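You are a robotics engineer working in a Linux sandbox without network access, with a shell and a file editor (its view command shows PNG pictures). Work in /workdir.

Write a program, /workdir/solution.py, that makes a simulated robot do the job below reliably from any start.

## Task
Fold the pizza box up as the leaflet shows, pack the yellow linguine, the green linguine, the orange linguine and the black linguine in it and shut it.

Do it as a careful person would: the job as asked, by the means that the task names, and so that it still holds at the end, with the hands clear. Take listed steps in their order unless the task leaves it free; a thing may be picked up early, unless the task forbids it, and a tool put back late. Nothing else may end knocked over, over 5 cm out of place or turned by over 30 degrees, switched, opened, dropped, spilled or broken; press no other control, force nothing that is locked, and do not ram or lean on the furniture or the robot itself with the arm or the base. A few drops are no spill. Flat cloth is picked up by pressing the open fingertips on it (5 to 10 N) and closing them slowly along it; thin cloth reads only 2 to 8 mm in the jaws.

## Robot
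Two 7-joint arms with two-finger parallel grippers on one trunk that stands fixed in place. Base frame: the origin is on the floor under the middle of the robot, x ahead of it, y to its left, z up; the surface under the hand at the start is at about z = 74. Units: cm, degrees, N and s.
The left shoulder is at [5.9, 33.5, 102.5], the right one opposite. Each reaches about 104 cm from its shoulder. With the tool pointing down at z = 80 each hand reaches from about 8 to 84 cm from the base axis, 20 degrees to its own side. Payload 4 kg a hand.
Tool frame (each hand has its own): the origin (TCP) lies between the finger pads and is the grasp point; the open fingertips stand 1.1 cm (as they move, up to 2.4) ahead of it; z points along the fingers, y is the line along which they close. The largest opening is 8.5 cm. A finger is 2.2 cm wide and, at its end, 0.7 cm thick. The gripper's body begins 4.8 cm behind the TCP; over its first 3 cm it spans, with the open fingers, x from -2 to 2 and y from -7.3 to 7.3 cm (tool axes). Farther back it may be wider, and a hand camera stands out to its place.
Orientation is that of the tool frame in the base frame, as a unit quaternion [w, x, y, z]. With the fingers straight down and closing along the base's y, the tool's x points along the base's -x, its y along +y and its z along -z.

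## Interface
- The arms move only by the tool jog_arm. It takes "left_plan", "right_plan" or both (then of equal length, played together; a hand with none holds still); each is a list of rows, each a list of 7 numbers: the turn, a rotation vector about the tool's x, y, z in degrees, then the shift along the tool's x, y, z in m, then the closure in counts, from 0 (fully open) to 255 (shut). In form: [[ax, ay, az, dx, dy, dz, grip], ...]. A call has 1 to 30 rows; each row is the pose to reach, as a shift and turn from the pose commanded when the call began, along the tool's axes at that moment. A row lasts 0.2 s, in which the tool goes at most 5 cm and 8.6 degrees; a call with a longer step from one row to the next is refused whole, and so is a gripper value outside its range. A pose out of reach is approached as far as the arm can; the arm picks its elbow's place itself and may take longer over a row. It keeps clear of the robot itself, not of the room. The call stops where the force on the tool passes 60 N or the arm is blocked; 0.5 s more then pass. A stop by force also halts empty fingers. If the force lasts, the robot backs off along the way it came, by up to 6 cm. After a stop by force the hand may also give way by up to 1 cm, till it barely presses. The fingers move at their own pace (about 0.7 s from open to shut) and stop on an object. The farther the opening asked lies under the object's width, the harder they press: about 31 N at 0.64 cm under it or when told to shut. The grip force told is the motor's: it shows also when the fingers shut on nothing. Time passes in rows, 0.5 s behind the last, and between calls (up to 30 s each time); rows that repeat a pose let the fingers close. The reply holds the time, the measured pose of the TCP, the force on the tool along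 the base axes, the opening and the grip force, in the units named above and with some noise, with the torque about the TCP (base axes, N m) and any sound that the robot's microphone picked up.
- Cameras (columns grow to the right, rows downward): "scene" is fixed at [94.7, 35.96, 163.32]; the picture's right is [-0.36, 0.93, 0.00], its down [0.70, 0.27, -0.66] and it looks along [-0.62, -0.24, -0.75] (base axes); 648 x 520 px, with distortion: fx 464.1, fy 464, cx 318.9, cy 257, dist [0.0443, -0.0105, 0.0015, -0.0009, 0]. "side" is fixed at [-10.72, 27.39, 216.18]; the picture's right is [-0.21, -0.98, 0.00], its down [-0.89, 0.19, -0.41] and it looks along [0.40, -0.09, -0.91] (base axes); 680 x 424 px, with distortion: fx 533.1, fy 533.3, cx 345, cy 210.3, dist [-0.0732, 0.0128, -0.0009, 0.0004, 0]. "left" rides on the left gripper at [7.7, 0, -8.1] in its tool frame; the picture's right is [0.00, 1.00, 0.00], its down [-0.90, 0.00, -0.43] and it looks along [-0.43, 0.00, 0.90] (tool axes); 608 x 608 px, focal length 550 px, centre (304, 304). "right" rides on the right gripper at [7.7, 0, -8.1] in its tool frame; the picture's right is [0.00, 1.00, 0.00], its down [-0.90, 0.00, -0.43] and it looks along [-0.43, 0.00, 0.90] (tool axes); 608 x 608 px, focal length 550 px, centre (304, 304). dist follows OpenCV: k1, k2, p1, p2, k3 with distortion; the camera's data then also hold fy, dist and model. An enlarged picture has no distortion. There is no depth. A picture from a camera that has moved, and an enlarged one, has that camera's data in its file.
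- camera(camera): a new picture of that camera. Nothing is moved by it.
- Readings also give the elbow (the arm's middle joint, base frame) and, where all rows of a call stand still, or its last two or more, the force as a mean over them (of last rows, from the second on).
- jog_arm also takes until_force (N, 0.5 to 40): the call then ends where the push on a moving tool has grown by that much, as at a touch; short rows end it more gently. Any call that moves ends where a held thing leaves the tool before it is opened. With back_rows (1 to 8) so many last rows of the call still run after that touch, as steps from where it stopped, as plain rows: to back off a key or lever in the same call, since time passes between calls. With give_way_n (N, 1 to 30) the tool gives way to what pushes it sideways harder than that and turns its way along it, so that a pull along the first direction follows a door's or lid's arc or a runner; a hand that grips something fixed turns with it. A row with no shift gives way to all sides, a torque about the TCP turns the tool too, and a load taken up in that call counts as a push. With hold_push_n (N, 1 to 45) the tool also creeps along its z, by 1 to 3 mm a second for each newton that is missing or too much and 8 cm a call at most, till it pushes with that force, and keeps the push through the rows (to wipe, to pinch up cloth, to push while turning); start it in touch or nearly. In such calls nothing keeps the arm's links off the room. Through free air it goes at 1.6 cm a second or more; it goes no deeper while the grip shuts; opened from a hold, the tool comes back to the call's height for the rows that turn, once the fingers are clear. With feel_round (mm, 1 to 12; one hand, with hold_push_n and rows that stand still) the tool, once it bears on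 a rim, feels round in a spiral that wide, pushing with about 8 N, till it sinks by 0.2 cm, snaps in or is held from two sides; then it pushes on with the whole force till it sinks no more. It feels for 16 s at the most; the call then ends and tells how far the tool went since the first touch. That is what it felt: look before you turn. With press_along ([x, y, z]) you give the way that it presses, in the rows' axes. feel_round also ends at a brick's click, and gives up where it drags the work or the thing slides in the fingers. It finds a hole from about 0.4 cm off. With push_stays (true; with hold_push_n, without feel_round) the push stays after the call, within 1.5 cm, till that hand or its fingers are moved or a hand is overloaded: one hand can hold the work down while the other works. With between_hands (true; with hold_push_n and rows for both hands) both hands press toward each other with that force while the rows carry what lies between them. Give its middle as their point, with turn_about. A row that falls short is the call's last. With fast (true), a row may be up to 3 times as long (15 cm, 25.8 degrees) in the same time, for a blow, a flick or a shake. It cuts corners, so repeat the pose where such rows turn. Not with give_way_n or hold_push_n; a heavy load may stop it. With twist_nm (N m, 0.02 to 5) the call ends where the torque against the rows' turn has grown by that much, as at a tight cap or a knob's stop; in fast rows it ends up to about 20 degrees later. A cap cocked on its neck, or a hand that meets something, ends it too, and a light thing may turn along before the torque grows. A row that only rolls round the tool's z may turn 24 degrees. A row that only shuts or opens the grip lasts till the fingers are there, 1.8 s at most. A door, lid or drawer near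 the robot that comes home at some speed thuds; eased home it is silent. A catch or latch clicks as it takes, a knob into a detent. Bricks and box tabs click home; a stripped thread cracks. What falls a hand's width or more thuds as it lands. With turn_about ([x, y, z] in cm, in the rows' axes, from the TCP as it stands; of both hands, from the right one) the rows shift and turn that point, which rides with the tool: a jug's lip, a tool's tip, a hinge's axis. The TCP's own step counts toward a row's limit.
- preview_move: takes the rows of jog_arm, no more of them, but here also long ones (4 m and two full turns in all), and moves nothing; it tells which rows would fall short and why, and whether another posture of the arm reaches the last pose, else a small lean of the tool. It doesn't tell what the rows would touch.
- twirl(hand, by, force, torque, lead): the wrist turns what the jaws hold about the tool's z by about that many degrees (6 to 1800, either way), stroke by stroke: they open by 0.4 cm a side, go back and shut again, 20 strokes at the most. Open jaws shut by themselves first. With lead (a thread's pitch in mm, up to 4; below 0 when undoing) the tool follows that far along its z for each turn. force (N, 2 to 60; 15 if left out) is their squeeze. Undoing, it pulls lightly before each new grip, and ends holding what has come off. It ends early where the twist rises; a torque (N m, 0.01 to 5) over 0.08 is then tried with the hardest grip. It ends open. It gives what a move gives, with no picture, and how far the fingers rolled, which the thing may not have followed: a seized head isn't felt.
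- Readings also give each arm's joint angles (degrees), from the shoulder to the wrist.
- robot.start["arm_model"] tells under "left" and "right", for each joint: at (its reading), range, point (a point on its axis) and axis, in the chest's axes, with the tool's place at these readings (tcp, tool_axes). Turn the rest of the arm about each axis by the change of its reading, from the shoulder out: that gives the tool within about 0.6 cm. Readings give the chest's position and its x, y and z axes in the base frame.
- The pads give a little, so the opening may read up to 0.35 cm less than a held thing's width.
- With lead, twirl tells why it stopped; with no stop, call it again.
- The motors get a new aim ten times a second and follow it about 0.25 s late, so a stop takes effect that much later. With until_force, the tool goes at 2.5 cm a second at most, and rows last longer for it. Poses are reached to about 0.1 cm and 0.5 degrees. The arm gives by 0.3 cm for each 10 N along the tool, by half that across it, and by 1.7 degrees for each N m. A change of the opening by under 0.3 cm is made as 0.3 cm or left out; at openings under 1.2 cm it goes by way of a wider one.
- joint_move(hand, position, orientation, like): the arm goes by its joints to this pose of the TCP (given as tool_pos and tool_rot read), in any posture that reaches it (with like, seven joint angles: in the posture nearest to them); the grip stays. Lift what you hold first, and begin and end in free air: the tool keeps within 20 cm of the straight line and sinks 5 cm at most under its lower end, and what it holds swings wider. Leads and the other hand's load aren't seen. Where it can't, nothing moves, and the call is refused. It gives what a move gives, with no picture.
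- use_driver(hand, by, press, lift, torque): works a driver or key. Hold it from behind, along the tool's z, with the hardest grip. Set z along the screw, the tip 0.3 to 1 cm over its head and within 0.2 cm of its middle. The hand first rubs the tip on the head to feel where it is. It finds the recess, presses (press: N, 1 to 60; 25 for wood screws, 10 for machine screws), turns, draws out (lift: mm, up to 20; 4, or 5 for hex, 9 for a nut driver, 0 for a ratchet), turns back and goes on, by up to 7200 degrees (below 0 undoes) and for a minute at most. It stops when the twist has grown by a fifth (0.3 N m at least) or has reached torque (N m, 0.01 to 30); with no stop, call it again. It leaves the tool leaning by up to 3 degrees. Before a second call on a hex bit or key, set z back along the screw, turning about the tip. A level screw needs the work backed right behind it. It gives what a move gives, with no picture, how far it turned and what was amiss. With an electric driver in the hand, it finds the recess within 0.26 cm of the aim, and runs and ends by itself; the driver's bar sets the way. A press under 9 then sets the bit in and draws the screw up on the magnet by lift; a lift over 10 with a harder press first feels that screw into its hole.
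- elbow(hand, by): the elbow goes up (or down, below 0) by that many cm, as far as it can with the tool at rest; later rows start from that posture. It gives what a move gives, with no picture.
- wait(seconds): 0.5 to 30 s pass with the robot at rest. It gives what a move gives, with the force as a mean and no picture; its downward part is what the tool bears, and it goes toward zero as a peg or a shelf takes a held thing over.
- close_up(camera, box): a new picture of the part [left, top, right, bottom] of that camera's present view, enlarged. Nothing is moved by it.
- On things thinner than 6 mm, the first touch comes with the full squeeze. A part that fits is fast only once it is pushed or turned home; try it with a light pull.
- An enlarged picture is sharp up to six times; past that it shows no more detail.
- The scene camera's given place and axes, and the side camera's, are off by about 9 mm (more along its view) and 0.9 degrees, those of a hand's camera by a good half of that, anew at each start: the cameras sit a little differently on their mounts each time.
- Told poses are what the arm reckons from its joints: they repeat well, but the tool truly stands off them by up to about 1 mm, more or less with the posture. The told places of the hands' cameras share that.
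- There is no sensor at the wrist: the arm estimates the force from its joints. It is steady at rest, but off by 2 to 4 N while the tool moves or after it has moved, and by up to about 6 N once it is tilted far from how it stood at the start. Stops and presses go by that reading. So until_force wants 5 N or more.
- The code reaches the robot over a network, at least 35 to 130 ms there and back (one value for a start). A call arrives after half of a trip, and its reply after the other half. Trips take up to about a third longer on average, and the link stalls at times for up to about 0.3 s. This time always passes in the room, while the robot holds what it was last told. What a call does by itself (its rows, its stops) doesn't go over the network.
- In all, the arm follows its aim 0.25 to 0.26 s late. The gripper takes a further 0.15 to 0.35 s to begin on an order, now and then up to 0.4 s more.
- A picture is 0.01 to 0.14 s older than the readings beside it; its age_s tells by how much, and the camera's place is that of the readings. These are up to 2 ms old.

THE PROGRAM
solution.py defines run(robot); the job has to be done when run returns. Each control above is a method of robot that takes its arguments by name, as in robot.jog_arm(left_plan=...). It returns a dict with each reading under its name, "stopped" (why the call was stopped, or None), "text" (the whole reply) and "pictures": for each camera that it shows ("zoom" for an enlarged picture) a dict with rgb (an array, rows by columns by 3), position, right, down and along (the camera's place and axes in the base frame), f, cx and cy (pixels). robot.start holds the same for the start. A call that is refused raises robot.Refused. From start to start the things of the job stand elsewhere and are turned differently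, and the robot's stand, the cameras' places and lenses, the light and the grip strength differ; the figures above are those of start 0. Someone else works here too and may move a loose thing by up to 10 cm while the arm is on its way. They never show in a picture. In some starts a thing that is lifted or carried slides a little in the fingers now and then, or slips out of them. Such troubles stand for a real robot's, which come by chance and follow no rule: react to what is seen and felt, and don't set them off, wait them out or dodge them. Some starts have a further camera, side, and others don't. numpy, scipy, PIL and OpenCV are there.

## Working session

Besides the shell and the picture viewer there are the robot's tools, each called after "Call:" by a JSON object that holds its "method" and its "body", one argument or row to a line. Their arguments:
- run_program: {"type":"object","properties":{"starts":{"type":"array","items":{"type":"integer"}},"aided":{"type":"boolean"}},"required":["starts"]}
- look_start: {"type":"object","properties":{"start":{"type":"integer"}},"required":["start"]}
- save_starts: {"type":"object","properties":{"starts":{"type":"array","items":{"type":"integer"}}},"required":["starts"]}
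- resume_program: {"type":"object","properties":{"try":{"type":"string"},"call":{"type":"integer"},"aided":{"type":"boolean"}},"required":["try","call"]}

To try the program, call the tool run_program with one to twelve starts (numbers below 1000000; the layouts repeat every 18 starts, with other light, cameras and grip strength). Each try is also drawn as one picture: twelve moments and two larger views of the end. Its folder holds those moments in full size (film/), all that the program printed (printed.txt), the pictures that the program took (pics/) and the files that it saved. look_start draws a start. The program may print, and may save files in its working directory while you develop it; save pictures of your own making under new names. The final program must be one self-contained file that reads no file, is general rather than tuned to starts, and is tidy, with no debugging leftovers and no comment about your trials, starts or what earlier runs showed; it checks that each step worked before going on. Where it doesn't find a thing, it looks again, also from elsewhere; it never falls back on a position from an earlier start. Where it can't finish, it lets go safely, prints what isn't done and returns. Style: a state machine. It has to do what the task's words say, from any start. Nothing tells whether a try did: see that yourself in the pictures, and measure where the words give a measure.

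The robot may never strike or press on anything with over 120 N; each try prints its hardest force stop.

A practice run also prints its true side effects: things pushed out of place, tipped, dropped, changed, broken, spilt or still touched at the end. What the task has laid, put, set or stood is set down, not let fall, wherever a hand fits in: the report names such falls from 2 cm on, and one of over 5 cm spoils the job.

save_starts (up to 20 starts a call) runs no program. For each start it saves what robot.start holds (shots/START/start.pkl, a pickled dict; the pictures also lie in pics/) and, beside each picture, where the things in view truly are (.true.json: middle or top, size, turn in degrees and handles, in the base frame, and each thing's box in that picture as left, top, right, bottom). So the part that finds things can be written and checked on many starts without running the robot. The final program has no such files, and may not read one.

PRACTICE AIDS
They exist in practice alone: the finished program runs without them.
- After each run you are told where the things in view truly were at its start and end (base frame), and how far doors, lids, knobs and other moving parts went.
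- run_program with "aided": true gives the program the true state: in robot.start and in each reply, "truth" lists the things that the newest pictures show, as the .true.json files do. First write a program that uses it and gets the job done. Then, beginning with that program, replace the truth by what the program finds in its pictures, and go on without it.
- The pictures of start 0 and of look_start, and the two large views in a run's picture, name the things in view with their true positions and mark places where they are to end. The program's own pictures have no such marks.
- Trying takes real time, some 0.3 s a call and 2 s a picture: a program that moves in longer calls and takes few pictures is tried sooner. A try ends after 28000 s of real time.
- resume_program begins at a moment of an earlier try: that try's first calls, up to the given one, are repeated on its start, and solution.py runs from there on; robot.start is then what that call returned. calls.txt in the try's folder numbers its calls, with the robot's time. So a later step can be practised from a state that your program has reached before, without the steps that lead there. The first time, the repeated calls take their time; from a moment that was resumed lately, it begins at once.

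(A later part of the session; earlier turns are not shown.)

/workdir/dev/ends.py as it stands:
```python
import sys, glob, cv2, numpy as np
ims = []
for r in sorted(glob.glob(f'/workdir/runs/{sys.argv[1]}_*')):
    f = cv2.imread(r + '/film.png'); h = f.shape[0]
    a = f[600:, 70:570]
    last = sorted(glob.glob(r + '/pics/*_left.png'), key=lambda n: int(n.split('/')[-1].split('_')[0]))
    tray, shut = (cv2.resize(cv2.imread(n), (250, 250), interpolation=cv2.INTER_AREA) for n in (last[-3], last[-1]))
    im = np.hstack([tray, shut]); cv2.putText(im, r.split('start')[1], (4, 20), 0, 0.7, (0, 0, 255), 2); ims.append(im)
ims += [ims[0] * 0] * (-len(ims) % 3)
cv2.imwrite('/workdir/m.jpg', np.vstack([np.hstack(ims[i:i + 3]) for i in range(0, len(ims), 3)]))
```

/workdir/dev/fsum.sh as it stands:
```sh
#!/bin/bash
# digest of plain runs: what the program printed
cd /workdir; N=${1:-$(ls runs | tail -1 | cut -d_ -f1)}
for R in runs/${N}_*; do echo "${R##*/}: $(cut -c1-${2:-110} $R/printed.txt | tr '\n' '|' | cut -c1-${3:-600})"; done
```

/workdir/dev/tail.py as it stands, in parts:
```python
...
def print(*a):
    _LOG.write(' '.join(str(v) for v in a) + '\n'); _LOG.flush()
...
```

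```bash
cd /workdir && sed -n 420,900p solution.py
```

```text
def search_box(box, views, chart, yaws):
    """The place and yaw at which the box's outline best meets the steps of tint in the views."""
    slopes = []
    for view in views:
        tint, shown = chart.lay(view, view.tint, CARD)
        slope = np.array(np.gradient(tint)) * ndimage.binary_erosion(shown)
        slope *= np.minimum(1, 0.15 / np.maximum(np.hypot(*slope), 1e-6))
        slopes.append(ndimage.gaussian_filter(slope, (0, 1, 1)))
    if max(box.folds.values()) < 5:
        views, slopes = views[:1], [np.sum(slopes, axis=0)]
    best = (-np.inf, box)
    for yaw in yaws:
        turned, score = Box(box.x, box.y, yaw, box.z, box.folds), 0
        for view, slope in zip(views, slopes):
            outline = np.gradient(ndimage.gaussian_filter(chart.stamp(silhouette(turned, view.position), 40), 1))
            score = score + chart.correlate(slope[0], outline[0]) + chart.correlate(slope[1], outline[1])
        cell = np.unravel_index(np.argmax(score), score.shape)
        if score[cell] > best[0]:
            best = score[cell], Box(chart.x[cell], chart.y[cell], yaw, box.z, box.folds)
    return best[1]


def best_fit(box, views, guesses, swing=24):
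    """Fit the box with each of the guesses at its folds, and keep the one that the views bear out best.

    Where none fits well at the expected place, the box is searched for round about, turned by up to `swing`.
    """
    starts = [box.folded(guess) for guess in guesses]
    angles = np.array([list(start.folds.values()) for start in starts])
    free = {name: 10 if np.ptp(column) > 5 else 3 for name, column in zip(NAMES, angles.T) if column.max() > 5}

    def fit(start, **options):
        return fit_box(start, views, {name: free[name] for name in free if not (start.latched and name in LATCHED)}, **options)
    fits = [fit(start) for start in starts]
    if max(fits, key=Fit.score).share < 0.85:
        fits += [fit(start, windows=(7, 5, 3, 3)) for start in starts]
        chart = Chart((box.x - 40, box.x + 40), (box.y - 55, box.y + 55), box.z)
        fits += [fit(search_box(start, views, chart, box.yaw + np.arange(-swing, swing + 1, 3))) for start in starts]
    return max(fits, key=Fit.score)


def lid_gape(box, views):
    """How steeply the lid rises toward the front, from its print as two views show it; None if they don't match."""
    x, along = np.meshgrid(np.arange(-7, 7, 0.12), np.arange(1, 15, 0.12))
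    prints = [cv2.GaussianBlur(view.light, (0, 0), 1.2) - cv2.GaussianBlur(view.light, (0, 0), 6) for view in views]

    def match(slope, rise):
        points = box.world(np.stack([x, along * np.cos(np.radians(slope)) - 8.6,
                                     along * np.sin(np.radians(slope)) + WALL_HEIGHT + rise], axis=-1))
        pixels = [view.project(points) for view in views]
        a, b = (View.sample(image, at) for image, at in zip(prints, pixels))
        free = np.all([view.sample(view.free, at) > 0.99 for view, at in zip(views, pixels)], axis=0)
        return float(unit(a[free]) @ unit(b[free]))
    likeness, slope = max((match(slope, rise), slope) for slope in range(-8, 40) for rise in np.arange(-0.8, 0.9, 0.2))
    return slope if likeness > 0.6 else None


def clutter(box, views, chart):
    """For each cell, 0 where the table is bare or under the box, 1 where it is not, and between where it is unseen."""
    bare, seen = np.zeros((2, *chart.x.shape))
    cells = np.stack([chart.x, chart.y, np.full_like(chart.x, box.z)], axis=-1)
    for view in views:
        (tint, shown), (light, _) = (chart.lay(view, image) for image in (view.warmth, view.light))
        covered = np.isfinite(first_hit(box.frames(), view.position, cells.reshape(-1, 3) - view.position)).reshape(shown.shape)
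        near = ndimage.distance_transform_edt(~covered) * chart.cell
        beside = shown & (near > 1.5) & (near < 4)
        if not covered.any() or beside.sum() < 50:
            continue
        smooth = cv2.GaussianBlur(view.light, (0, 0), 1.0)
        sharp, _ = chart.lay(view, cv2.dilate(np.hypot(*np.gradient(smooth)), np.ones((5, 5), np.uint8)))
        plain = (np.abs(tint - np.percentile(tint[beside], 35)) < 0.17) & (sharp < 0.07) & (light > np.median(light[beside]) - 1.0)
        bare += shown & (plain | (near < 1.5))
        seen += shown
    return np.where(seen > 0, bare < 0.5 * seen, 0.2)


def plan_work_place(box, blocked, chart):
    """The place for the box that leaves room for the hands and lies well within their reach."""
    def patch(x0, x1, y0, y1, yaw):
        return chart.stamp([np.array([(x0, y0, 0), (x1, y0, 0), (x1, y1, 0), (x0, y1, 0)]) @ turn(Z * yaw).T], 42)

    def outside(value, low, high):
        return np.maximum(np.maximum(low - value, value - high), 0)

    best = (np.inf, box)
    for yaw in (0, -4, 4, -8, 8):
        room = sum(weight * np.maximum(patch(-13 - more, 16 + more, -33 - more, 14 + more, yaw),
                                       patch(-8 - more, 8 + more, 0, 20.5 + more, yaw))
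                   for more, weight in ((0, 1.0), (1.5, 0.2), (3.5, 0.03))) + 5 * patch(-5, 3, 15, 20.5, yaw)
        cost = chart.correlate(blocked, room) * chart.cell ** 2 + 0.08 * abs(yaw)
        cost += 0.06 * outside(chart.x, 43, 46) ** 2 + 0.02 * outside(chart.y, -20, -14) ** 2
        cost += 0.02 * np.hypot(chart.x - box.x, chart.y - box.y)
        cost += 0.5 * outside(np.hypot(chart.x - 6, chart.y - 28.5), 0, 66) ** 2
        cost[(outside(chart.x, 35, 52) > 0) | (outside(chart.y, -32, 0) > 0)] = np.inf
        cell = np.unravel_index(np.argmin(cost), cost.shape)
        if cost[cell] < best[0]:
            best = cost[cell], Box(chart.x[cell], chart.y[cell], yaw, box.z, box.folds)
    return best[1]


# ---------------------------------------------------------------------------------------------- seeing the nests

NEST_RADIUS, RING_HEIGHT = 2.65, 2.25
# The logarithms of green over red and of blue over green, in the order in which the linguine is packed.
COLOURS = {'yellow': (-0.37, -1.12), 'green': (0.25, -0.83), 'orange': (-1.04, -0.75), 'black': (-0.1, -0.06)}
# The same for a nest's rim, which is paler than its shaded inside.
RIM_COLOURS = {'yellow': (-0.17, -0.9), 'green': (0.2, -0.78), 'orange': (-0.6, -0.98), 'black': (-0.08, -0.03)}


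class Strands:
    """A view laid out finely at the height of the nests, with the direction of the strands in it."""
    OFFSETS = np.tensordot((1, 1j), np.indices((91, 91)) - 45, 1) * 0.1

    def __init__(self, view, z):
        corners = view.at_height(vec(*view.tint.shape[::-1]) * [(0, 0), (0, 1), (1, 0), (1, 1)], z + RING_HEIGHT)[:, :2]
        corners = np.clip(corners, view.position[:2] - 45, view.position[:2] + 45)
        self.chart = Chart(*zip(corners.min(axis=0), corners.max(axis=0)), z, 0.1)
        (self.light, self.shown), (self.rgb, _) = (self.chart.lay(view, image, RING_HEIGHT) for image in (view.light, view.rgb))
        gx, gy = np.gradient(ndimage.gaussian_filter(self.light, 0.7))
        self.grain = np.array([gx ** 2 - gy ** 2, 2 * gx * gy]) * self.shown / (gx ** 2 + gy ** 2 + 0.04 ** 2)

    def mean(self, image, low, high, factor=1.0):
        """The mean of an image over a ring round each cell."""
        band = (np.abs(self.OFFSETS) >= low) & (np.abs(self.OFFSETS) < high)
        return self.chart.correlate(image, band * factor / band.sum())

    def circling(self, low, high):
        twice = 2 * np.angle(self.OFFSETS)
        return np.maximum(self.mean(self.grain[0], low, high, np.cos(twice)) + self.mean(self.grain[1], low, high, np.sin(twice)), 0)

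    def disc(self, cell, radius):
        return (np.hypot(self.chart.x - self.chart.x[cell], self.chart.y - self.chart.y[cell]) < radius) & self.shown


def find_nests(view, z):
    """For each colour that a view shows, the middle of the nest's underside, taken to lie at height z.

    A nest is a disc, darker than its ground and darkest in the middle, whose strands all circle that middle.
    """
    strands = Strands(view, z)
    mean, light, shown = strands.mean, strands.light, strands.shown
    rings = np.sqrt(strands.circling(0.6, 1.7) * strands.circling(1.7, 2.9))
    dark = mean(light * shown, 3.2, 4.4) / np.maximum(mean(shown, 3.2, 4.4), 0.1) - mean(light, 0, 2.4)
    core = mean(light, 0, 0.9) - mean(light, 1.2, 2.3)
    likeness = rings + 0.1 * np.clip(dark, 0, 2) - 0.3 * np.maximum(core, 0)
    peaks = (rings == ndimage.maximum_filter(rings, 41)) & (likeness > 0.41) & (mean(shown, 0, 2.4) > 0.7)
    nests = {}
    for cell in sorted(map(tuple, np.argwhere(peaks)), key=likeness.__getitem__):
        hue = np.diff(np.log(strands.rgb[strands.disc(cell, 2.2)].mean(axis=0) + 4))
        miss, colour = min((np.linalg.norm(hue - typical), colour) for colour, typical in COLOURS.items())
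        if miss < 0.6 and (colour != 'black' or dark[cell] > 0.9):
            nests[colour] = vec(strands.chart.x[cell], strands.chart.y[cell], z)
    return nests


def locate_nests(views, z):
    """The nests that both of two views from the same height show. They stand at height z unless they are seen well above it."""
    first, second = (find_nests(view, z) for view in views)
    baseline, midway = (views[1].position - views[0].position)[:2], (views[0].position + views[1].position) / 2
    nests = {}
    for colour in first.keys() & second.keys():
        middle = (first[colour] + second[colour]) / 2
        shift = max((first[colour] - second[colour])[:2] @ baseline / max(baseline @ baseline, 9), 0)
        rise = (midway - middle - Z * RING_HEIGHT) * shift / (1 + shift)
        nests[colour] = middle + rise if rise[2] > 1.8 else middle
    return nests


def find_tipped_nest(view, z, colour, others):
    """Where a nest of this colour stands on its rim, and the heading of its axis; None if the view shows none.

    From above, such a nest is an oblong patch of parallel strands that is unlike its ground on nearly all sides.
    """
    strands = Strands(view, z)
    chart, mean = strands.chart, strands.mean
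    logs = np.log(cv2.GaussianBlur(strands.rgb, (0, 0), 2) + 4)
    look = np.dstack([np.diff(logs), 0.5 * logs.mean(axis=2) * (colour == 'black')])
    inner = mean(look, 0, 1.3)
    unlike = np.sort([np.linalg.norm(inner - np.roll(look, (38 * heading(az)[:2]).astype(int), (0, 1)), axis=2)
                      for az in range(0, 360, 30)], axis=0)[3]
    grain = mean(strands.grain[0], 0, 1.8) + 1j * mean(strands.grain[1], 0, 1.8)
    likeness = np.tanh(unlike / 0.4) * np.abs(grain) * (mean(strands.shown, 0, 3) > 0.9) * (inner[..., 2] < 2.15)
    likeness *= np.linalg.norm((inner[..., :2] - RIM_COLOURS[colour]) * (2, 1), axis=2) < 0.42
    peaks = (likeness == ndimage.maximum_filter(likeness, 41)) & (likeness > 0.2)
    for cell in sorted(map(tuple, np.argwhere(peaks)), key=likeness.__getitem__, reverse=True):
        alike = (np.linalg.norm(look - inner[cell], axis=2) < 0.6 * unlike[cell]) & strands.disc(cell, 5)
        patches = ndimage.label(ndimage.binary_opening(ndimage.binary_closing(alike, iterations=4), iterations=5))[0]
        points = np.array([chart.x[patches == patches[cell]], chart.y[patches == patches[cell]]])
        width, length = 3.7 * np.sqrt(np.linalg.eigvalsh(np.cov(points)))
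        middle = vec(*points.mean(axis=1), z)
        if width > 2.6 and 3.9 < length < 6.6 and all(np.linalg.norm((middle - other)[:2]) > 3 for other in others):
            return middle, np.angle(grain[cell], deg=True) / 2
    return None


# ---------------------------------------------------------------------------------------------- the arms
# A pose is seven numbers: the TCP, the heading of the hand's camera (not wrapped, as the wrist cannot spin round),
# the lean of the wrist off the vertical (toward x and toward y), and the jaws' opening.

DOWN = np.diag([-1.0, 1.0, -1.0])
CAMERA_PLACE = vec(7.7, 0, -8.1)
CAMERA_PITCH = 25.5
UPPER_ARM, FOREARM, WRIST = 42.1, 31.4, 31.0
WRIST_RANGE = (25.5, 71.0)
OPEN = 8.5


class Trouble(Exception):
    """A step cannot go on as planned."""


def leaning(lean):
    return turn(vec(-lean[1], lean[0], 0))


def tool_axes(pose):
    return leaning(pose[4:6]) @ turn(Z * (pose[3] - 180)) @ DOWN


def pose_of(position, axes, az, width):
    """The pose with these tool axes, and with the heading that is nearest to az."""
    lean = -unit(axes[:2, 2]) * np.degrees(np.arccos(np.clip(-axes[2, 2], -1, 1)))
    return vec(*position, az + wrap(azimuth(leaning(lean).T @ axes[:, 0]) - az), *lean, width)


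def finger_length(width):
    """How far the fingertips stand ahead of the TCP at this opening."""
    return 2.45 - 8.12 * (1 - np.sqrt(1 - ((width / 2 - 0.62) / 6.657) ** 2))


def moved(pose, shift):
    return pose + np.pad(np.asarray(shift, float), (0, 4))


def opened(pose, width):
    return np.append(pose[:6], width)


def backed(pose, by):
    return moved(pose, -by * tool_axes(pose)[:, 2])


def eye(place, az, pitch):
    """The pose that has the hand's camera at a place in the room, looking this far off the vertical."""
    pose = vec(0, 0, 0, az, *((pitch - CAMERA_PITCH) * heading(az)[:2]), OPEN)
    return moved(pose, place - tool_axes(pose) @ CAMERA_PLACE)


class Arms:
    """Both arms. `aim` holds the pose that each hand was last told."""

    def __init__(self, robot):
        self.robot = robot
        self.readings = dict(robot.start)
        self.clicks = 0
        self.aim, self.shoulder = {}, {}
        for hand in HANDS:
            model = robot.start['arm_model'][hand]
            self.shoulder[hand] = self.read('chest position') + np.array(model['point'][1]) @ self.read('chest axes')
            forearm = azimuth(self.read(hand + '_tool_pos') - self.read(hand + '_elbow'))
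            self.aim[hand] = vec(0, 0, 0, forearm + model['axis'][6][2] * model['at'][6], 0, 0, min(self.width(hand), OPEN))
            self.settle(hand)

    def call(self, control, **arguments):
        try:
            reply = getattr(self.robot, control)(**arguments)
        except self.robot.Refused as refusal:
            raise Trouble(f'{control} was refused: {refusal}') from refusal
        self.readings.update(reply)
        self.clicks += sum(line.count('click') for line in reply['text'].splitlines() if line.startswith('heard'))
        return reply

    def read(self, name):
        return np.array(self.readings[name], float)

    def width(self, hand):
        return float(self.readings[hand + '_grip_width'])

    def pose(self, hand):
        """The measured pose, with the opening that was asked."""
        axes = Rotation.from_quat(np.roll(self.read(hand + '_tool_rot'), -1)).as_matrix()
        return pose_of(self.read(hand + '_tool_pos'), axes, self.aim[hand][3], self.aim[hand][6])

    def settle(self, hand):
        """Count later moves from where the hand is; this is right only while it bears no load."""
        self.aim[hand] = self.pose(hand)

    def wait(self, seconds):
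        self.call('wait', seconds=seconds)

    def rows(self, hand, poses):
        origin, axes = self.aim[hand][:3], tool_axes(self.aim[hand])
        rows, spin = [], np.zeros(3)
        for pose in poses:
            short = rotvec(axes.T @ tool_axes(pose))
            spin = min(short, short - 360 * unit(short), key=lambda way: np.linalg.norm(way - spin))
            closure = int(np.clip(round(255 * (1 - pose[6] / OPEN)), 0, 255))
            rows.append([*spin.tolist(), *((pose[:3] - origin) @ axes / 100).tolist(), closure])
        return rows

    def path(self, hand, poses, stride=4.0, swing=8.0):
        """The rows that lead through the poses, none longer than stride or turning more than swing."""
        steps = []
        for a, b in zip([self.aim[hand], *poses], poses):
            count = max(np.linalg.norm(b[:3] - a[:3]) / stride, np.linalg.norm(b[3:6] - a[3:6]) / swing, 1)
            steps += [opened(a + (b - a) * t, b[6]) for t in np.linspace(0, 1, int(np.ceil(count - 1e-6)) + 1)[1:]]
        return steps

    def play(self, hand, poses, carrying=False, **options):
        """Play rows for a hand. Returns whether a touch ended them."""
        while poses:
            count = min(30, len(poses))
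            while count > 1 and max(abs(pose[3] - self.aim[hand][3]) for pose in poses[:count]) > 160:
                count -= 1
            reply = self.call('jog_arm', **{hand + '_plan': self.rows(hand, poses[:count])}, **options)
            stop = reply['stopped'] or ('a pose was out of reach' if 'out of reach' in reply['text'] else None)
            if not stop:
                self.aim[hand], poses = poses[count - 1], poses[count:]
                continue
            row = re.search(r'row (\d+)', reply['stopped'] or reply['text'])
            row = int(np.clip(int(row.group(1)), 1, count)) if row else count
            self.aim[hand] = poses[row - 1]
            self.settle(hand)
            if 'changed by as much' in stop:
                return True
            if carrying or 'held thing left' not in stop:
                raise Trouble(stop)
            poses = self.path(hand, poses[row - 1:], 4.9, 8.5)
        return False

    def stroke(self, hand, poses, stride=1.0, swing=4.0, **options):
        """Lead a hand through poses at which it may touch things."""
        return self.play(hand, self.path(hand, poses, stride, swing), **options)

    def travel(self, hand, poses):
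        """Lead a hand through poses in free air."""
        self.play(hand, self.path(hand, [self.within_reach(hand, pose) for pose in self.path(hand, poses)], 4.9, 8.5))
        self.settle(hand)

    def route(self, hand, pose):
        """The way to a pose in free air. Near the table, the hand rises before it crosses and sinks after."""
        start = self.aim[hand]
        rise = pose[2] - start[2]
        if np.linalg.norm(pose[:2] - start[:2]) < 3 or abs(rise) < 3 or min(start[2], pose[2]) > TABLE + 20:
            return [pose]
        return [moved(start, Z * 0.7 * rise) if rise > 0 else moved(pose, Z * -0.7 * rise), pose]

    def go(self, hand, pose):
        self.travel(hand, self.route(hand, pose))

    def approach(self, hand, pose):
        """Go slowly to a pose that ought to be free."""
        if self.stroke(hand, [pose], 0.4, until_force=9):
            raise Trouble(f'something is in the way of the {hand} hand')

    def feel(self, hand, pose):
        """Set the fingertips down where the pose expects a surface. Returns how much higher it lies."""
        self.stroke(hand, [moved(pose, Z * -0.5)], 0.2, until_force=16)
        return self.pose(hand)[2] - pose[2]

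    def jaws(self, hand, width, rows=4):
        self.play(hand, [opened(self.aim[hand], width)] * rows)

    def lean_on(self, hand, force):
        """Press straight down, less hard with a stretched arm, and keep pressing while the other hand works."""
        down = (-Z @ tool_axes(self.aim[hand])).tolist()
        force = min(force, 34 * (87 / np.linalg.norm((self.aim[hand][:3] - self.shoulder[hand])[:2])) ** 2)
        try:
            self.play(hand, [self.aim[hand]] * 8, hold_push_n=force, push_stays=True, press_along=down)
        except Trouble:
            self.play(hand, [self.aim[hand]] * 8, hold_push_n=0.8 * force, push_stays=True, press_along=down)

    def lift(self, hand, by):
        """Take a hand off what it bears on."""
        self.settle(hand)
        start = self.aim[hand]
        self.stroke(hand, [moved(start, Z * 2.5)], 0.6)
        self.settle(hand)
        self.travel(hand, [moved(start, Z * by)])

    def raise_elbow(self, hand):
        """Undo the sideways drift of the elbow, which would bring it near the other arm."""
        if abs(self.read(hand + '_joint angles')[2]) > 20:
            self.call('elbow', hand=hand, by=20)
            self.settle(hand)

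    def arm_span(self, hand, pose):
        return backed(pose, WRIST)[:3] - self.shoulder[hand]

    def wrist_bend(self, hand, pose):
        """The angle between the forearm and the fingers, with the elbow up."""
        span = self.arm_span(hand, pose)
        ahead, length = unit(span), np.linalg.norm(span)
        cos = np.clip((FOREARM ** 2 + length ** 2 - UPPER_ARM ** 2) / (2 * FOREARM * length), -1, 1)
        forearm = cos * ahead - np.sqrt(1 - cos ** 2) * unit(Z - ahead[2] * ahead)
        return np.degrees(np.arccos(np.clip(forearm @ tool_axes(pose)[:, 2], -1, 1)))

    def shortfall(self, hand, poses):
        """By how much the wrist would have to leave the shell that it can reach, and a little more if it bends near its stop."""
        spans = [np.linalg.norm(self.arm_span(hand, pose)) for pose in poses]
        bend = max(self.wrist_bend(hand, pose) for pose in poses)
        return max(WRIST_RANGE[0] - min(spans), max(spans) - WRIST_RANGE[1], 0) + np.interp(bend, (110, 120), (0, 0.4))

    def within_reach(self, hand, pose):
        """The pose, shifted level and as little as needed for the arm to reach it."""
        span = self.arm_span(hand, pose)
        low, high = np.sqrt(np.maximum((vec(*WRIST_RANGE) + (-0.5, 0.5)) ** 2 - span[2] ** 2, 1))
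        level = np.linalg.norm(span[:2])
        return moved(pose, span * (1, 1, 0) * (np.clip(level, low, high) / level - 1))

    def reaches(self, hand, poses):
        steps = [self.within_reach(hand, pose) for pose in self.path(hand, [*self.route(hand, poses[0]), *poses[1:]])]
        steps = [steps[k] for k in np.unique(np.linspace(0, len(steps) - 1, 30).round().astype(int))]
        return 'every row is in reach' in self.call('preview_move', **{hand + '_plan': self.rows(hand, steps)})['text']

    def choose(self, hand, make, variants):
        """The first variant for which the hand can go through all of the poses make(variant)."""
        short = [self.shortfall(hand, make(variant)) for variant in variants]
        for k in np.argsort(short, kind='stable')[:16]:
            if short[k] <= 0.5 and self.reaches(hand, make(variants[k])):
                return variants[k]
        raise Trouble(f'the {hand} hand does not reach its work')


# ---------------------------------------------------------------------------------------------- the job

BOARD = 1.0
SLOTS = np.array([(3.3, -3.3), (-3.3, -3.3), (3.3, 3.3), (-3.3, 3.3)])
NEST_GRIP = 4.8
SIDES, WINGS = ('near side', 'far side'), ('near wing', 'far wing')
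WIDE, NARROW = 6.5, 4.35
SPRING_BACK = 0.585
WING_UP = 82
TRIES = 7

LID_STATES = [{'back wall': wall, 'lid': lid} for wall, lid in ((90, 91), (85, 76), (78, 62), (54, 54), (45, 30), (40, 0))]

# The spots over which the hands look for the box, and those over which the left hand looks for a nest.
SURVEYS = ((((46, 14), (46, -28)), ((50, -4), (44, -48))), (((34, 6), (32, -34)), ((60, 4), (58, -34))))
NEST_SURVEY = ((46, 22), (46, 0), (32, 34), (62, 26), (46, 48), (32, -14), (60, -10), (44, -30))

# Where a hand looks from: the hand, its camera's place in the box frame, and its angle off the vertical.
STATIONS = {
    'sides': ('right', (0, -17, 32), 18),
    'front': ('left', (0, 8, 32), 0),
    'lid': ('right', (0, -30, 30), 13),
    'tray': ('left', (0, 0, 36), -3),
}
# The views from which each hand learns how its camera sits: place, heading and angle off the vertical.
CALIBRATION = {
    'left': (((-5, 8, 32), -170, 10), ((0, 8, 26), -90, 12), ((6, 10, 22), 0, 20), ((0, 12, 32), -45, 0)),
    'right': (((0, -14, 30), 90, 18), ((7, -20, 24), 0, 20), ((-2, -22, 32), -45, 10), ((0, -26, 26), -100, 22)),
}
# How a hand holds the box down: the hand, the spot, its lean toward the front, the opening and the force.
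HOLDS = {
    'floor': ('left', (0, 1.5), 45, OPEN, 38),
    'floor, near half': ('left', (-1.5, 1.5), 45, NARROW, 35),
    'floor, far half': ('left', (1.5, 1.5), 45, NARROW, 35),
    'floor, front half': ('left', (0, 2.5), 45, NARROW, 25),
    'floor, from behind': ('right', (0, -3), -28, OPEN, 40),
    'lid': ('left', (0, -18.5), 45, OPEN, 40),
    'lid, narrow': ('left', (0, -18.5), 45, NARROW, 40),
}


class Edge(NamedTuple):
    """How a flat panel is raised."""
    station: str
    spot: tuple        # on its crease
    depth: float       # from the crease to the cut edge
    az: float          # the heading of the hand's camera
    push: float        # how far the pad is aimed past the cut edge
    top: float         # how high the pad then goes
    angle: float       # how far the panel is bent over
    crack_hold: str
    bend_hold: str


EDGES = {
```

```bash
cd /workdir && dev/fsum.sh 078 && python3 dev/ends.py 078 && ls runs/078_start196 runs/078_start196/film && python3 -c "
from PIL import Image; print(Image.open('m.jpg').size)"
```

```text
078_start189: the box is folded up, packed and shut|
078_start190: the box is folded up, packed and shut|
078_start191: the box is folded up, packed and shut|
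078_start192: the box is folded up, packed and shut|
078_start193: the box is folded up, packed and shut|
078_start194: the box is folded up, packed and shut|
078_start195: the box is folded up, packed and shut|
078_start196: the box is folded up, packed and shut|
078_start197: the box is folded up, packed and shut|
078_start74: pack: something is in the way of the left hand|the box is folded up, packed and shut|
runs/078_start196:
calls.txt
film
film.png
pics
printed.txt
solution.py

runs/078_start196/film:
00_0s.png
01_37s.png
02_76s.png
03_112s.png
04_165s.png
05_233s.png
06_328s.png
07_456s.png
08_632s.png
09_746s.png
10_875s.png
11_983s.png
(1500, 1000)
```

View /workdir/m.jpg

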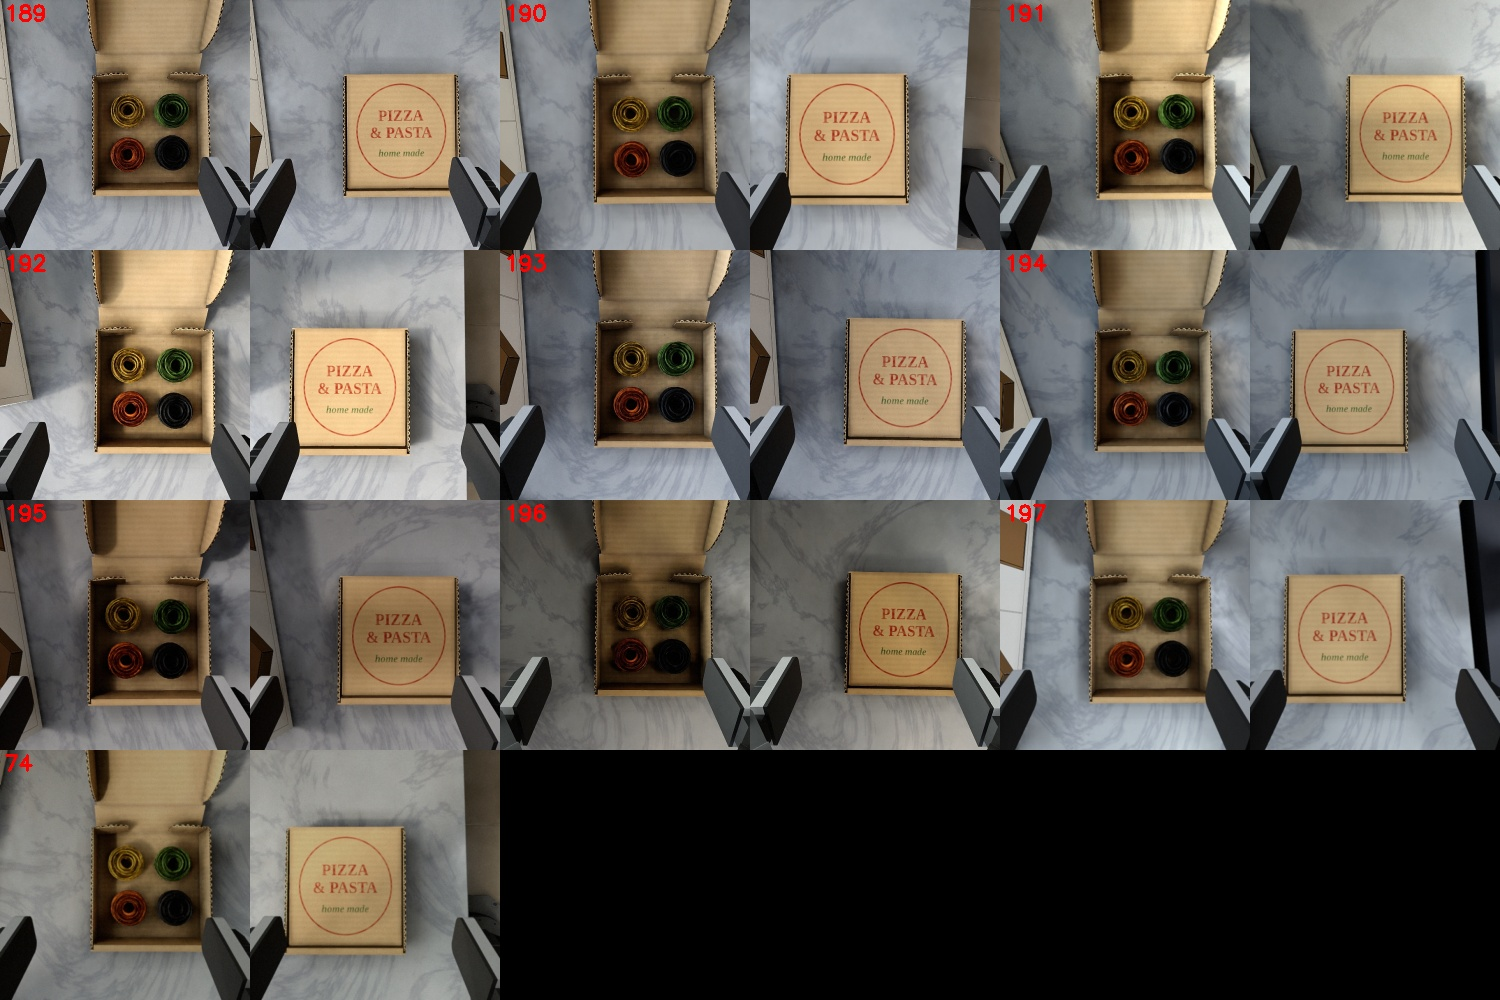

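```bash
cd /workdir && sed -n 900,1300p solution.py
```

```text
EDGES = {
    'near side': Edge('sides', (-8.15, -3.7), 4.25, -90, 2.0, 3.0, 140, 'floor', 'floor, far half'),
    'far side': Edge('sides', (8.15, -3.7), 4.25, -90, 2.0, 3.0, 140, 'floor', 'floor, near half'),
    'inner wall': Edge('front', (0, 13.6), 4.1, -180, 1.7, 3.3, 155, 'floor, from behind', 'floor, from behind'),
    'near wing': Edge('lid', (-7.7, -23.5), 3.5, -90, 2.5, 2.6, 146, 'lid', 'lid, narrow'),
    'far wing': Edge('lid', (7.7, -23.5), 3.5, -90, 2.0, 2.6, 151, 'lid', 'lid, narrow'),
    'flap': Edge('lid', (0, -29.15), 3.45, 0, 2.0, 2.6, 136, 'lid, narrow', 'lid, narrow'),
}
# Each ear's corner of the floor, and the camera's heading while it is folded.
EARS = {'near back ear': (-1, -1, -45), 'far back ear': (1, -1, 45), 'near front ear': (-1, 1, -135), 'far front ear': (1, 1, -45)}
# The ways to reach an ear, best first: the wrist's lean outward and lengthwise, and the opening (the outer finger pushes).
EAR_VARIANTS = [(8, lean, 0) for lean in (0, 8, 16, 24, 32, 38)] + [(8, 0, OPEN), (8, 44, 0), (3, 0, OPEN), (8, 50, 0), (3, 50, 0)]


def leans(*directions, sizes=(8, 16, 24, 32)):
    """No added lean, and then ever more of it toward each of the directions."""
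    return [vec(0, 0)] + [size * heading(az)[:2] for size in sizes for az in directions]


def rising(angle):
    """The direction, in the box frame, of a panel behind the floor that has been raised by this angle."""
    return vec(0, -np.cos(np.radians(angle)), np.sin(np.radians(angle)))


def any_angle(name):
    return [{name: angle} for angle in (0, 22, 42, 62, 80, 90, 100)]


def tips(box, point, az, lean=(0, 0), width=0.0):
    """The pose that has the fingers' ends over a point of the box frame, and their lowest corner at its height."""
    pose = vec(0, 0, 0, az + box.yaw, *(box.axes[:2, :2] @ lean), width)
    axes = tool_axes(pose)
    drop = 1.1 * abs(axes[2, 0]) + (0.75 + width / 2) * abs(axes[2, 1])
    return moved(pose, box.world(point) + Z * drop - axes[:, 2] * finger_length(width))


def pad(box, point, az, lean, width, toward):
    """The pose that has the inner lower edge of the finger on the side `toward` at a point of the box frame."""
    pose = vec(0, 0, 0, az + box.yaw, *(box.axes[:2, :2] @ lean), width)
    axes = tool_axes(pose)
    side = np.sign(axes[:, 1] @ box.axes @ toward)
    return moved(pose, box.world(point) + Z * 0.8 * abs(axes[2, 0]) - axes @ (0, side * width / 2, finger_length(width)))


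def front_pad(box, x, y, z, lean, width):
    return pad(box, (x, y, z), -180, (0, lean), width, Y)


def behind_lid(box, angle, az, gap=0.0):
    """The pose that has the shut fingers, which point toward az, against the outside of the lid raised by this angle."""
    lean = np.interp(angle, (14, 50, 90, 150), (68, 60, 50, 35))
    pose = vec(0, 0, 0, az + box.yaw, *(-lean * heading(az + box.yaw)[:2]), 0)
    axes, normal = tool_axes(pose), rising(angle - 90)
    half = np.abs(box.axes @ normal @ axes[:, :2]) @ (1.1, 0.7)
    point = vec(0, -8.6, 0.15) + 4.3 * rising(min(angle, 90)) + 13 * rising(angle) + normal * (0.15 + half + gap)
    return moved(pose, box.world(point) - axes[:, 2] * finger_length(0))


def on_wing(box, name, lean, width):
    """The pose that has the jaws round a wing, close to the back wall, with the wrist leaning toward the flap."""
    R, t = (part[NAMES.index(name)] for part in box.frames())
    out, cos, sin = PANELS[name].out, np.cos(np.radians(lean)), np.sin(np.radians(lean))
    camera, fingers = R @ (-Y * cos - out * sin), R @ (Y * sin - out * cos)
    ends = R @ (PANELS[name].crease + out * 1.4 - Y * 19) + t
    return pose_of(ends - fingers * finger_length(0), np.column_stack([camera, np.cross(fingers, camera), fingers]), box.yaw - 90, width)


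def round_nest(base, az, lean, width):
    """The pose that has the jaws round a nest whose underside has its middle at `base`."""
    pose = vec(0, 0, 0, az, *(-lean * heading(az)[:2]), width)
    axes = tool_axes(pose)
    middle = base + Z * (0.5 + 1.1 * abs(axes[2, 0]) + 0.9 * abs(axes[2, 2]))
    return moved(pose, middle - axes[:, 2] * (finger_length(5.3) - 0.9))


def jaw_headings(nest, others, box):
    """The camera's headings, best first, at which the fingers round a nest keep clear of other nests and of the tray."""
    def room(az):
        fingers = [nest + side * 4.4 * heading(az + 90) for side in (1, -1)]
        return min([np.linalg.norm((finger - other)[:2]) - NEST_RADIUS for finger in fingers for other in others]
                   + [abs(np.abs(box.local(finger)[:2]).max() - 8.2) for finger in fingers] + [3.3])
    headings = sorted(range(-135, 46, 5), key=lambda az: 0.004 * abs(az + 45) - room(az))
    return [az for az in headings if room(az) > min(room(headings[0]) - 0.2, 2.5)]


class GiveUp(Exception):
    """The job cannot be finished."""


class Job:
    """The state machine. Each state does one step, looks at the outcome and names the state that comes next."""

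    def __init__(self, robot):
        self.arms = Arms(robot)
        self.mounts = {hand: np.zeros(6) for hand in HANDS}
        self.box = Box(45, -16, 0, TABLE)
        self.guesses = [{}]
        self.work_place = None
        self.calibrated = False
        self.station, self.looked_from = 'sides', None
        self.holds = {}
        self.bends = {name: edge.angle for name, edge in EDGES.items()}
        self.nests, self.homes, self.in_tray = {}, {}, {}
        self.way_back = []
        self.tries = Counter()

    def run(self):
        state = 'find'
        while state != 'done':
            try:
                state = getattr(self, state)()
            except Trouble as trouble:
                print(f'{state}: {trouble}')
                state = 'recover'
            except GiveUp as reason:
                print(f'giving up: {reason}')
                state = 'finish'

    def next_state(self):
        """The first of the leaflet's steps that the box, as last seen, still lacks."""
        folds = self.box.folds
        raised = [name for name in SIDES if folds[name] > UP]
        if not self.calibrated:
            return 'calibrate'
        if self.is_shut():
            return 'finish'
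        if raised and self.box.gap(self.work_place) > 3 and self.box.lid_angle < 60 and self.tries['sliding the box'] < TRIES:
            return 'place'
        if not self.box.latched:
            if len(raised) < 2:
                return 'side'
            if any(folds[name] < UP for name in EARS):
                return 'ear'
            return 'inner_wall' if folds['inner wall'] < UP else 'front_wall'
        if self.box.lid_angle < CRACKED and self.low_lid_edges():
            return 'lid_edge'
        if folds['back wall'] < 30 and not self.in_tray and self.tries['raising the back wall'] < 3:
            return 'back_wall'
        return 'pack' if self.unpacked() else 'shut'

    def is_shut(self):
        return self.box.lid_angle > 177

    def unpacked(self):
        """The colours that are not yet in the tray, or lie there in the way of the others or of the lid."""
        def lies_well(colour):
            x, y, z = np.abs(self.in_tray[colour])
            return z < 1 and (min(x, y) > 2.4 or len(self.in_tray) == len(COLOURS) or self.tries[f'packing the {colour} linguine'] > 3)
        return [colour for colour in COLOURS if colour not in self.in_tray or not lies_well(colour)]

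    def low_lid_edges(self):
        def least(name):
            return WING_UP if name in WINGS and self.tries['raising the ' + name] < 3 else 72
        return [name for name in (*WINGS, 'flap') if self.box.folds[name] < least(name)]

    def count_try(self, step, most=TRIES):
        self.tries[step] += 1
        if self.tries[step] > most:
            raise GiveUp(f'{step} failed {most} times')

    # -------------------------------------------------------------------------- looking

    def view(self, hand):
        picture = self.arms.call('camera', camera=hand)['pictures'][hand]
        return View(picture, hand, self.mounts[hand], self.arms.width(hand))

    def view_from(self, hand, place, az, pitch):
        """A view from a place in the room, or from as near to it as the arm reaches."""
        def poses(variant):
            return [self.arms.within_reach(hand, eye(place, az + variant[0], pitch + variant[1]))]
        self.arms.go(hand, poses(self.arms.choose(hand, poses, ((0, 0), (0, -10), (25, 0), (25, -10), (-25, 0), (0, 10))))[0])
        self.arms.raise_elbow(hand)
        return self.view(hand)

    def look(self, station):
        """Find the box anew, and which of the guesses at its folds is right."""
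        hand, place, pitch = STATIONS[station]
        side = np.sign(self.box.local(self.arms.aim[hand][:3])[0]) or 1
        self.station, views = station, []
        for shifts in ((4 * side, 0, 0), (-4 * side, 0, 0)), ((-2 * side, 3, 6), (2 * side, -3, 6)):
            views += [self.view_from(hand, self.box.world(vec(*place) + shift), self.box.yaw - 90, pitch) for shift in shifts]
            if self.read_box(views):
                self.guesses, self.looked_from = [{}], station
                if station == 'tray':
                    self.read_tray(views[:2])
                return
        raise Trouble('the box is not where it was')

    def read_box(self, views):
        fit = best_fit(self.box, views, self.guesses)
        if fit.sound:
            self.box = fit.box
        return fit.sound

    def read_tray(self, views):
        """Measure the lid where it covers the tray, and else see which nests lie in it."""
        if self.box.lid_angle > 125:
            gape = lid_gape(self.box, views)
            self.box = self.box.folded({'lid': (140 if gape is None else 180 - gape) - self.box.folds['back wall']})
        elif self.box.lid_angle < 60:
            nests = locate_nests(views, self.box.z + CARD)
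            self.nests.update(nests)
            self.in_tray = {colour: at for colour, at in zip(nests, map(self.box.local, nests.values())) if np.abs(at[:2]).max() < 6.2}

    def expect(self, guesses, station=None):
        """Note what the step that begins may make of the box, and from where that is best seen."""
        self.guesses, self.station, self.looked_from = guesses, station or self.station, None

    def find_nest(self, colour):
        """Look at a nest from straight above, having searched the table for it if need be.

        Returns its place, and the heading of its axis if it stands on its rim.
        """
        z = self.box.z + BOARD
        for spot in (None, *NEST_SURVEY):
            if spot:
                view = self.view_from('left', vec(*spot, z + 47), -90, 0)
                self.nests.update(find_nests(view, z))
                tipped = colour not in self.nests and find_tipped_nest(view, z, colour, self.nests.values())
                if tipped:
                    self.nests[colour] = tipped[0]
            if colour in self.nests:
                above = vec(*self.nests.pop(colour)[:2], z + 28)
                views = [self.view_from('left', above + X * dx, -90, 0) for dx in (4, -4)]
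                self.nests.update(locate_nests(views, z))
                if colour in self.nests:
                    return self.nests[colour], None
                first, second = (find_tipped_nest(view, z, colour, self.nests.values()) for view in views)
                if first and second and np.linalg.norm(first[0] - second[0]) < 2:
                    self.nests[colour] = (first[0] + second[0]) / 2
                    return self.nests[colour], first[1] + wrap(2 * (second[1] - first[1])) / 4
        raise Trouble(f'the {colour} linguine is not to be seen')

    # -------------------------------------------------------------------------- moving about and holding the box down

    def stand_back(self, hand):
        """Take a hand out of the other's way."""
        self.let_go(hand)
        spot = (0, 22, 22) if hand == 'left' else (0, -38, 22)
        self.arms.go(hand, tips(self.box, spot, -90))
        self.arms.raise_elbow(hand)

    def hold(self, name):
        hand, spot, lean, width, force = HOLDS[name]
        other = other_hand(hand)
        if self.holds.get(hand) == name and np.linalg.norm(self.box.local(self.arms.pose(hand)[:3])[:2] - spot) < 3:
            return
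        self.let_go(hand, 6)
        if other in self.holds or abs(self.box.local(self.arms.aim[other][:3])[1] - spot[1]) < 9:
            self.stand_back(other)

        def poses(swing):
            return [tips(self.box, (*spot, z), swing - 90, turn(Z * swing)[:2, :2] @ (0, lean), width) for z in (6, 1.3, CARD)]
        over, near, down = poses(self.arms.choose(hand, poses, (0, 12, 24, -12, 36)))
        self.arms.go(hand, over)
        self.arms.approach(hand, near)
        self.arms.feel(hand, down)
        self.arms.lean_on(hand, force)
        self.holds[hand], self.looked_from = name, None

    def let_go(self, hand, height=9):
        if self.holds.pop(hand, None):
            self.arms.lift(hand, height)

    def get_ready(self, hold, station):
        """Have the box held down, and seen by the hand that is to work on it."""
        for _ in range(3):
            self.hold(hold)
            if self.looked_from == station:
                return
            self.look(station)
        raise Trouble('the box does not stay under the hand')

    # -------------------------------------------------------------------------- finding and placing the box

    def find(self):
        """Survey the table with both hands' cameras, and from other places too if the box is not found."""
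        views = []
        for survey in SURVEYS:
            for spots in survey:
                order = list(zip(HANDS, spots))
                if sum(self.arms.aim[hand][1] - spot[1] for hand, spot in order) > 0:
                    order.reverse()
                views += [self.view_from(hand, vec(*spot, self.box.z + 48), -90, 5) for hand, spot in order]
            if self.read_table(views):
                break
        else:
            raise Trouble('the box is not to be seen')
        if self.calibrated:
            self.stand_back(other_hand(STATIONS[self.station][0]))
            self.look(self.station)
        return self.next_state()

    def read_table(self, views):
        chart = Chart((10, 90), (-80, 50), self.box.z)
        yaws = self.box.yaw + np.arange(-45, 46, 3) if self.calibrated else np.arange(-180, 180, 3)
        mounts = None if self.calibrated else dict(self.mounts)
        fit = max((fit_box(search_box(self.box.folded(guess), views, chart, yaws), views, mounts=mounts, windows=(24, 16, 10, 6, 3))
                   for guess in self.guesses), key=Fit.score)
        if fit.share < 0.45:
            return False
        self.box = fit.box.folded(self.box.folds)
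        self.mounts.update(mounts or {})
        self.work_place = self.work_place or plan_work_place(fit.box, clutter(fit.box, views, chart), chart)
        return True

    def calibrate(self):
        """Learn how each hand's camera sits, from its views of the flat blank."""
        for hand in HANDS:
            self.stand_back(other_hand(hand))
            views, mounts = [], {hand: self.mounts[hand]}
            for place, az, pitch in CALIBRATION[hand]:
                with suppress(Trouble):
                    views.append(self.view_from(hand, self.box.world(place), az + self.box.yaw, pitch))
            if len(views) < 3:
                raise Trouble(f'the {hand} hand gets too few views of the blank')
            fit = fit_box(self.box, views, mounts=mounts, windows=(48, 32, 20, 12, 8, 5, 3, 3))
            if not fit.sound:
                raise Trouble(f'the views of the {hand} hand do not agree')
            self.box, self.mounts[hand] = fit.box, mounts[hand]
        self.calibrated = True
        return self.next_state()

    def place(self):
        """Take the box by a raised side and slide it to where both hands can work on it."""
        self.count_try('sliding the box')
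        arms, start, goal = self.arms, self.box, self.work_place
        self.stand_back('left')
        self.let_go('right')
        change = vec(goal.x - start.x, goal.y - start.y, wrap(goal.yaw - start.yaw))

        def poses(variant):
            name, lean = variant
            x = PANELS[name].out[0] * (8.15 + 2.8 / np.tan(np.radians(start.folds[name])))
            track = [tips(start.shifted(*(t * change)), (x, 0, 2), -90, lean) for t in np.linspace(0, 1, 7)]
            return [opened(moved(track[0], Z * 5), 2.5), opened(track[0], 2.5), *track, opened(moved(track[-1], Z * 6), 2.5)]
        variants = [(name, lean) for lean in leans(90, -90) for name in SIDES if start.folds[name] > UP]
        over, down, *track, up = poses(arms.choose('right', poses, variants))
        arms.go('right', over)
        arms.approach('right', down)
        self.expect(self.guesses)
        arms.jaws('right', 0)
        if arms.width('right') > 0.12:
            arms.stroke('right', track, 0.8, 2, carrying=True)
            self.box = goal.folded(start.folds)
        arms.jaws('right', 2.5)
        arms.stroke('right', [opened(moved(arms.aim['right'], Z * 6), 2.5)], 1.5)
        if start.folds['back wall'] < CRACKED:
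            self.look('sides')
        else:
            self.stand_back('right')
            self.look('tray')
        return self.next_state()

    # -------------------------------------------------------------------------- strokes

    def edge_pose(self, name, reach, height, width, lean):
        edge, out = EDGES[name], PANELS[name].out
        return pad(self.box, vec(*edge.spot, height) + out * reach, edge.az, 6 * out[:2] + lean, width, out)

    @staticmethod
    def edge_leans(name):
        along = azimuth(PANELS[name].out) + 90
        return leans(along, along + 180)

    def crack_path(self, name, lean, table=0.0):
        edge = EDGES[name]
        push = edge.push + 0.3 * min(self.tries['raising the ' + name] - 1, 2)
        arc = [(np.sqrt(edge.depth ** 2 - z ** 2) - push, table + z) for z in np.linspace(0, edge.top, 13)]
        points = [(edge.depth + 0.9, 6), (edge.depth + 0.9, 0.9), (edge.depth + 0.9, 0), (edge.depth + 0.6, table),
                  *arc, (edge.depth + 1, edge.top), (edge.depth + 1, 7)]
        return [self.edge_pose(name, *point, WIDE, lean) for point in points]

    def crack(self, name):
        """Break a flat panel's crease: push a finger pad against its cut edge, and lift the edge by friction."""
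        arms, hand = self.arms, STATIONS[EDGES[name].station][0]
        lean = arms.choose(hand, lambda lean: self.crack_path(name, lean), self.edge_leans(name))
        over, near, down, *_ = self.crack_path(name, lean)
        arms.go(hand, over)
        arms.approach(hand, near)
        table = arms.feel(hand, down)
        if table > 0.36:
            self.work_place = self.box.shifted(*(-3.5 * self.box.axes @ PANELS[name].out)[:2])
            raise Trouble(f'something lies beside the {name}')
        path = self.crack_path(name, lean, np.clip(table, -0.4, 0.3) - 0.08)[3:]
        self.expect(any_angle(name))
        arms.stroke(hand, path[:-2], 0.4)
        if arms.width(hand) > WIDE + 0.13:
            self.expect([{name: 22}])
        arms.stroke(hand, path[-2:], 1.5)

    def bend_path(self, name, lean):
        depth, angle = EDGES[name].depth, self.bends[name]

        def point(fold):
            cos, sin = np.cos(np.radians(fold)), np.sin(np.radians(fold))
            if fold < 90:
                return depth * cos + 0.15 * sin - 0.3, max(0.25, 0.15 + depth * sin - 0.95)
            return (depth - 0.95) * cos + 0.15 * sin - 0.3, 0.15 + (depth - 0.95) * sin
        points = [(depth + 0.6, 6), (depth + 0.6, 0.35), *map(point, np.linspace(12, angle, 22)),
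                  *map(point, np.linspace(angle, 70, 8)), (depth * 0.34 + 0.8, 7)]
```

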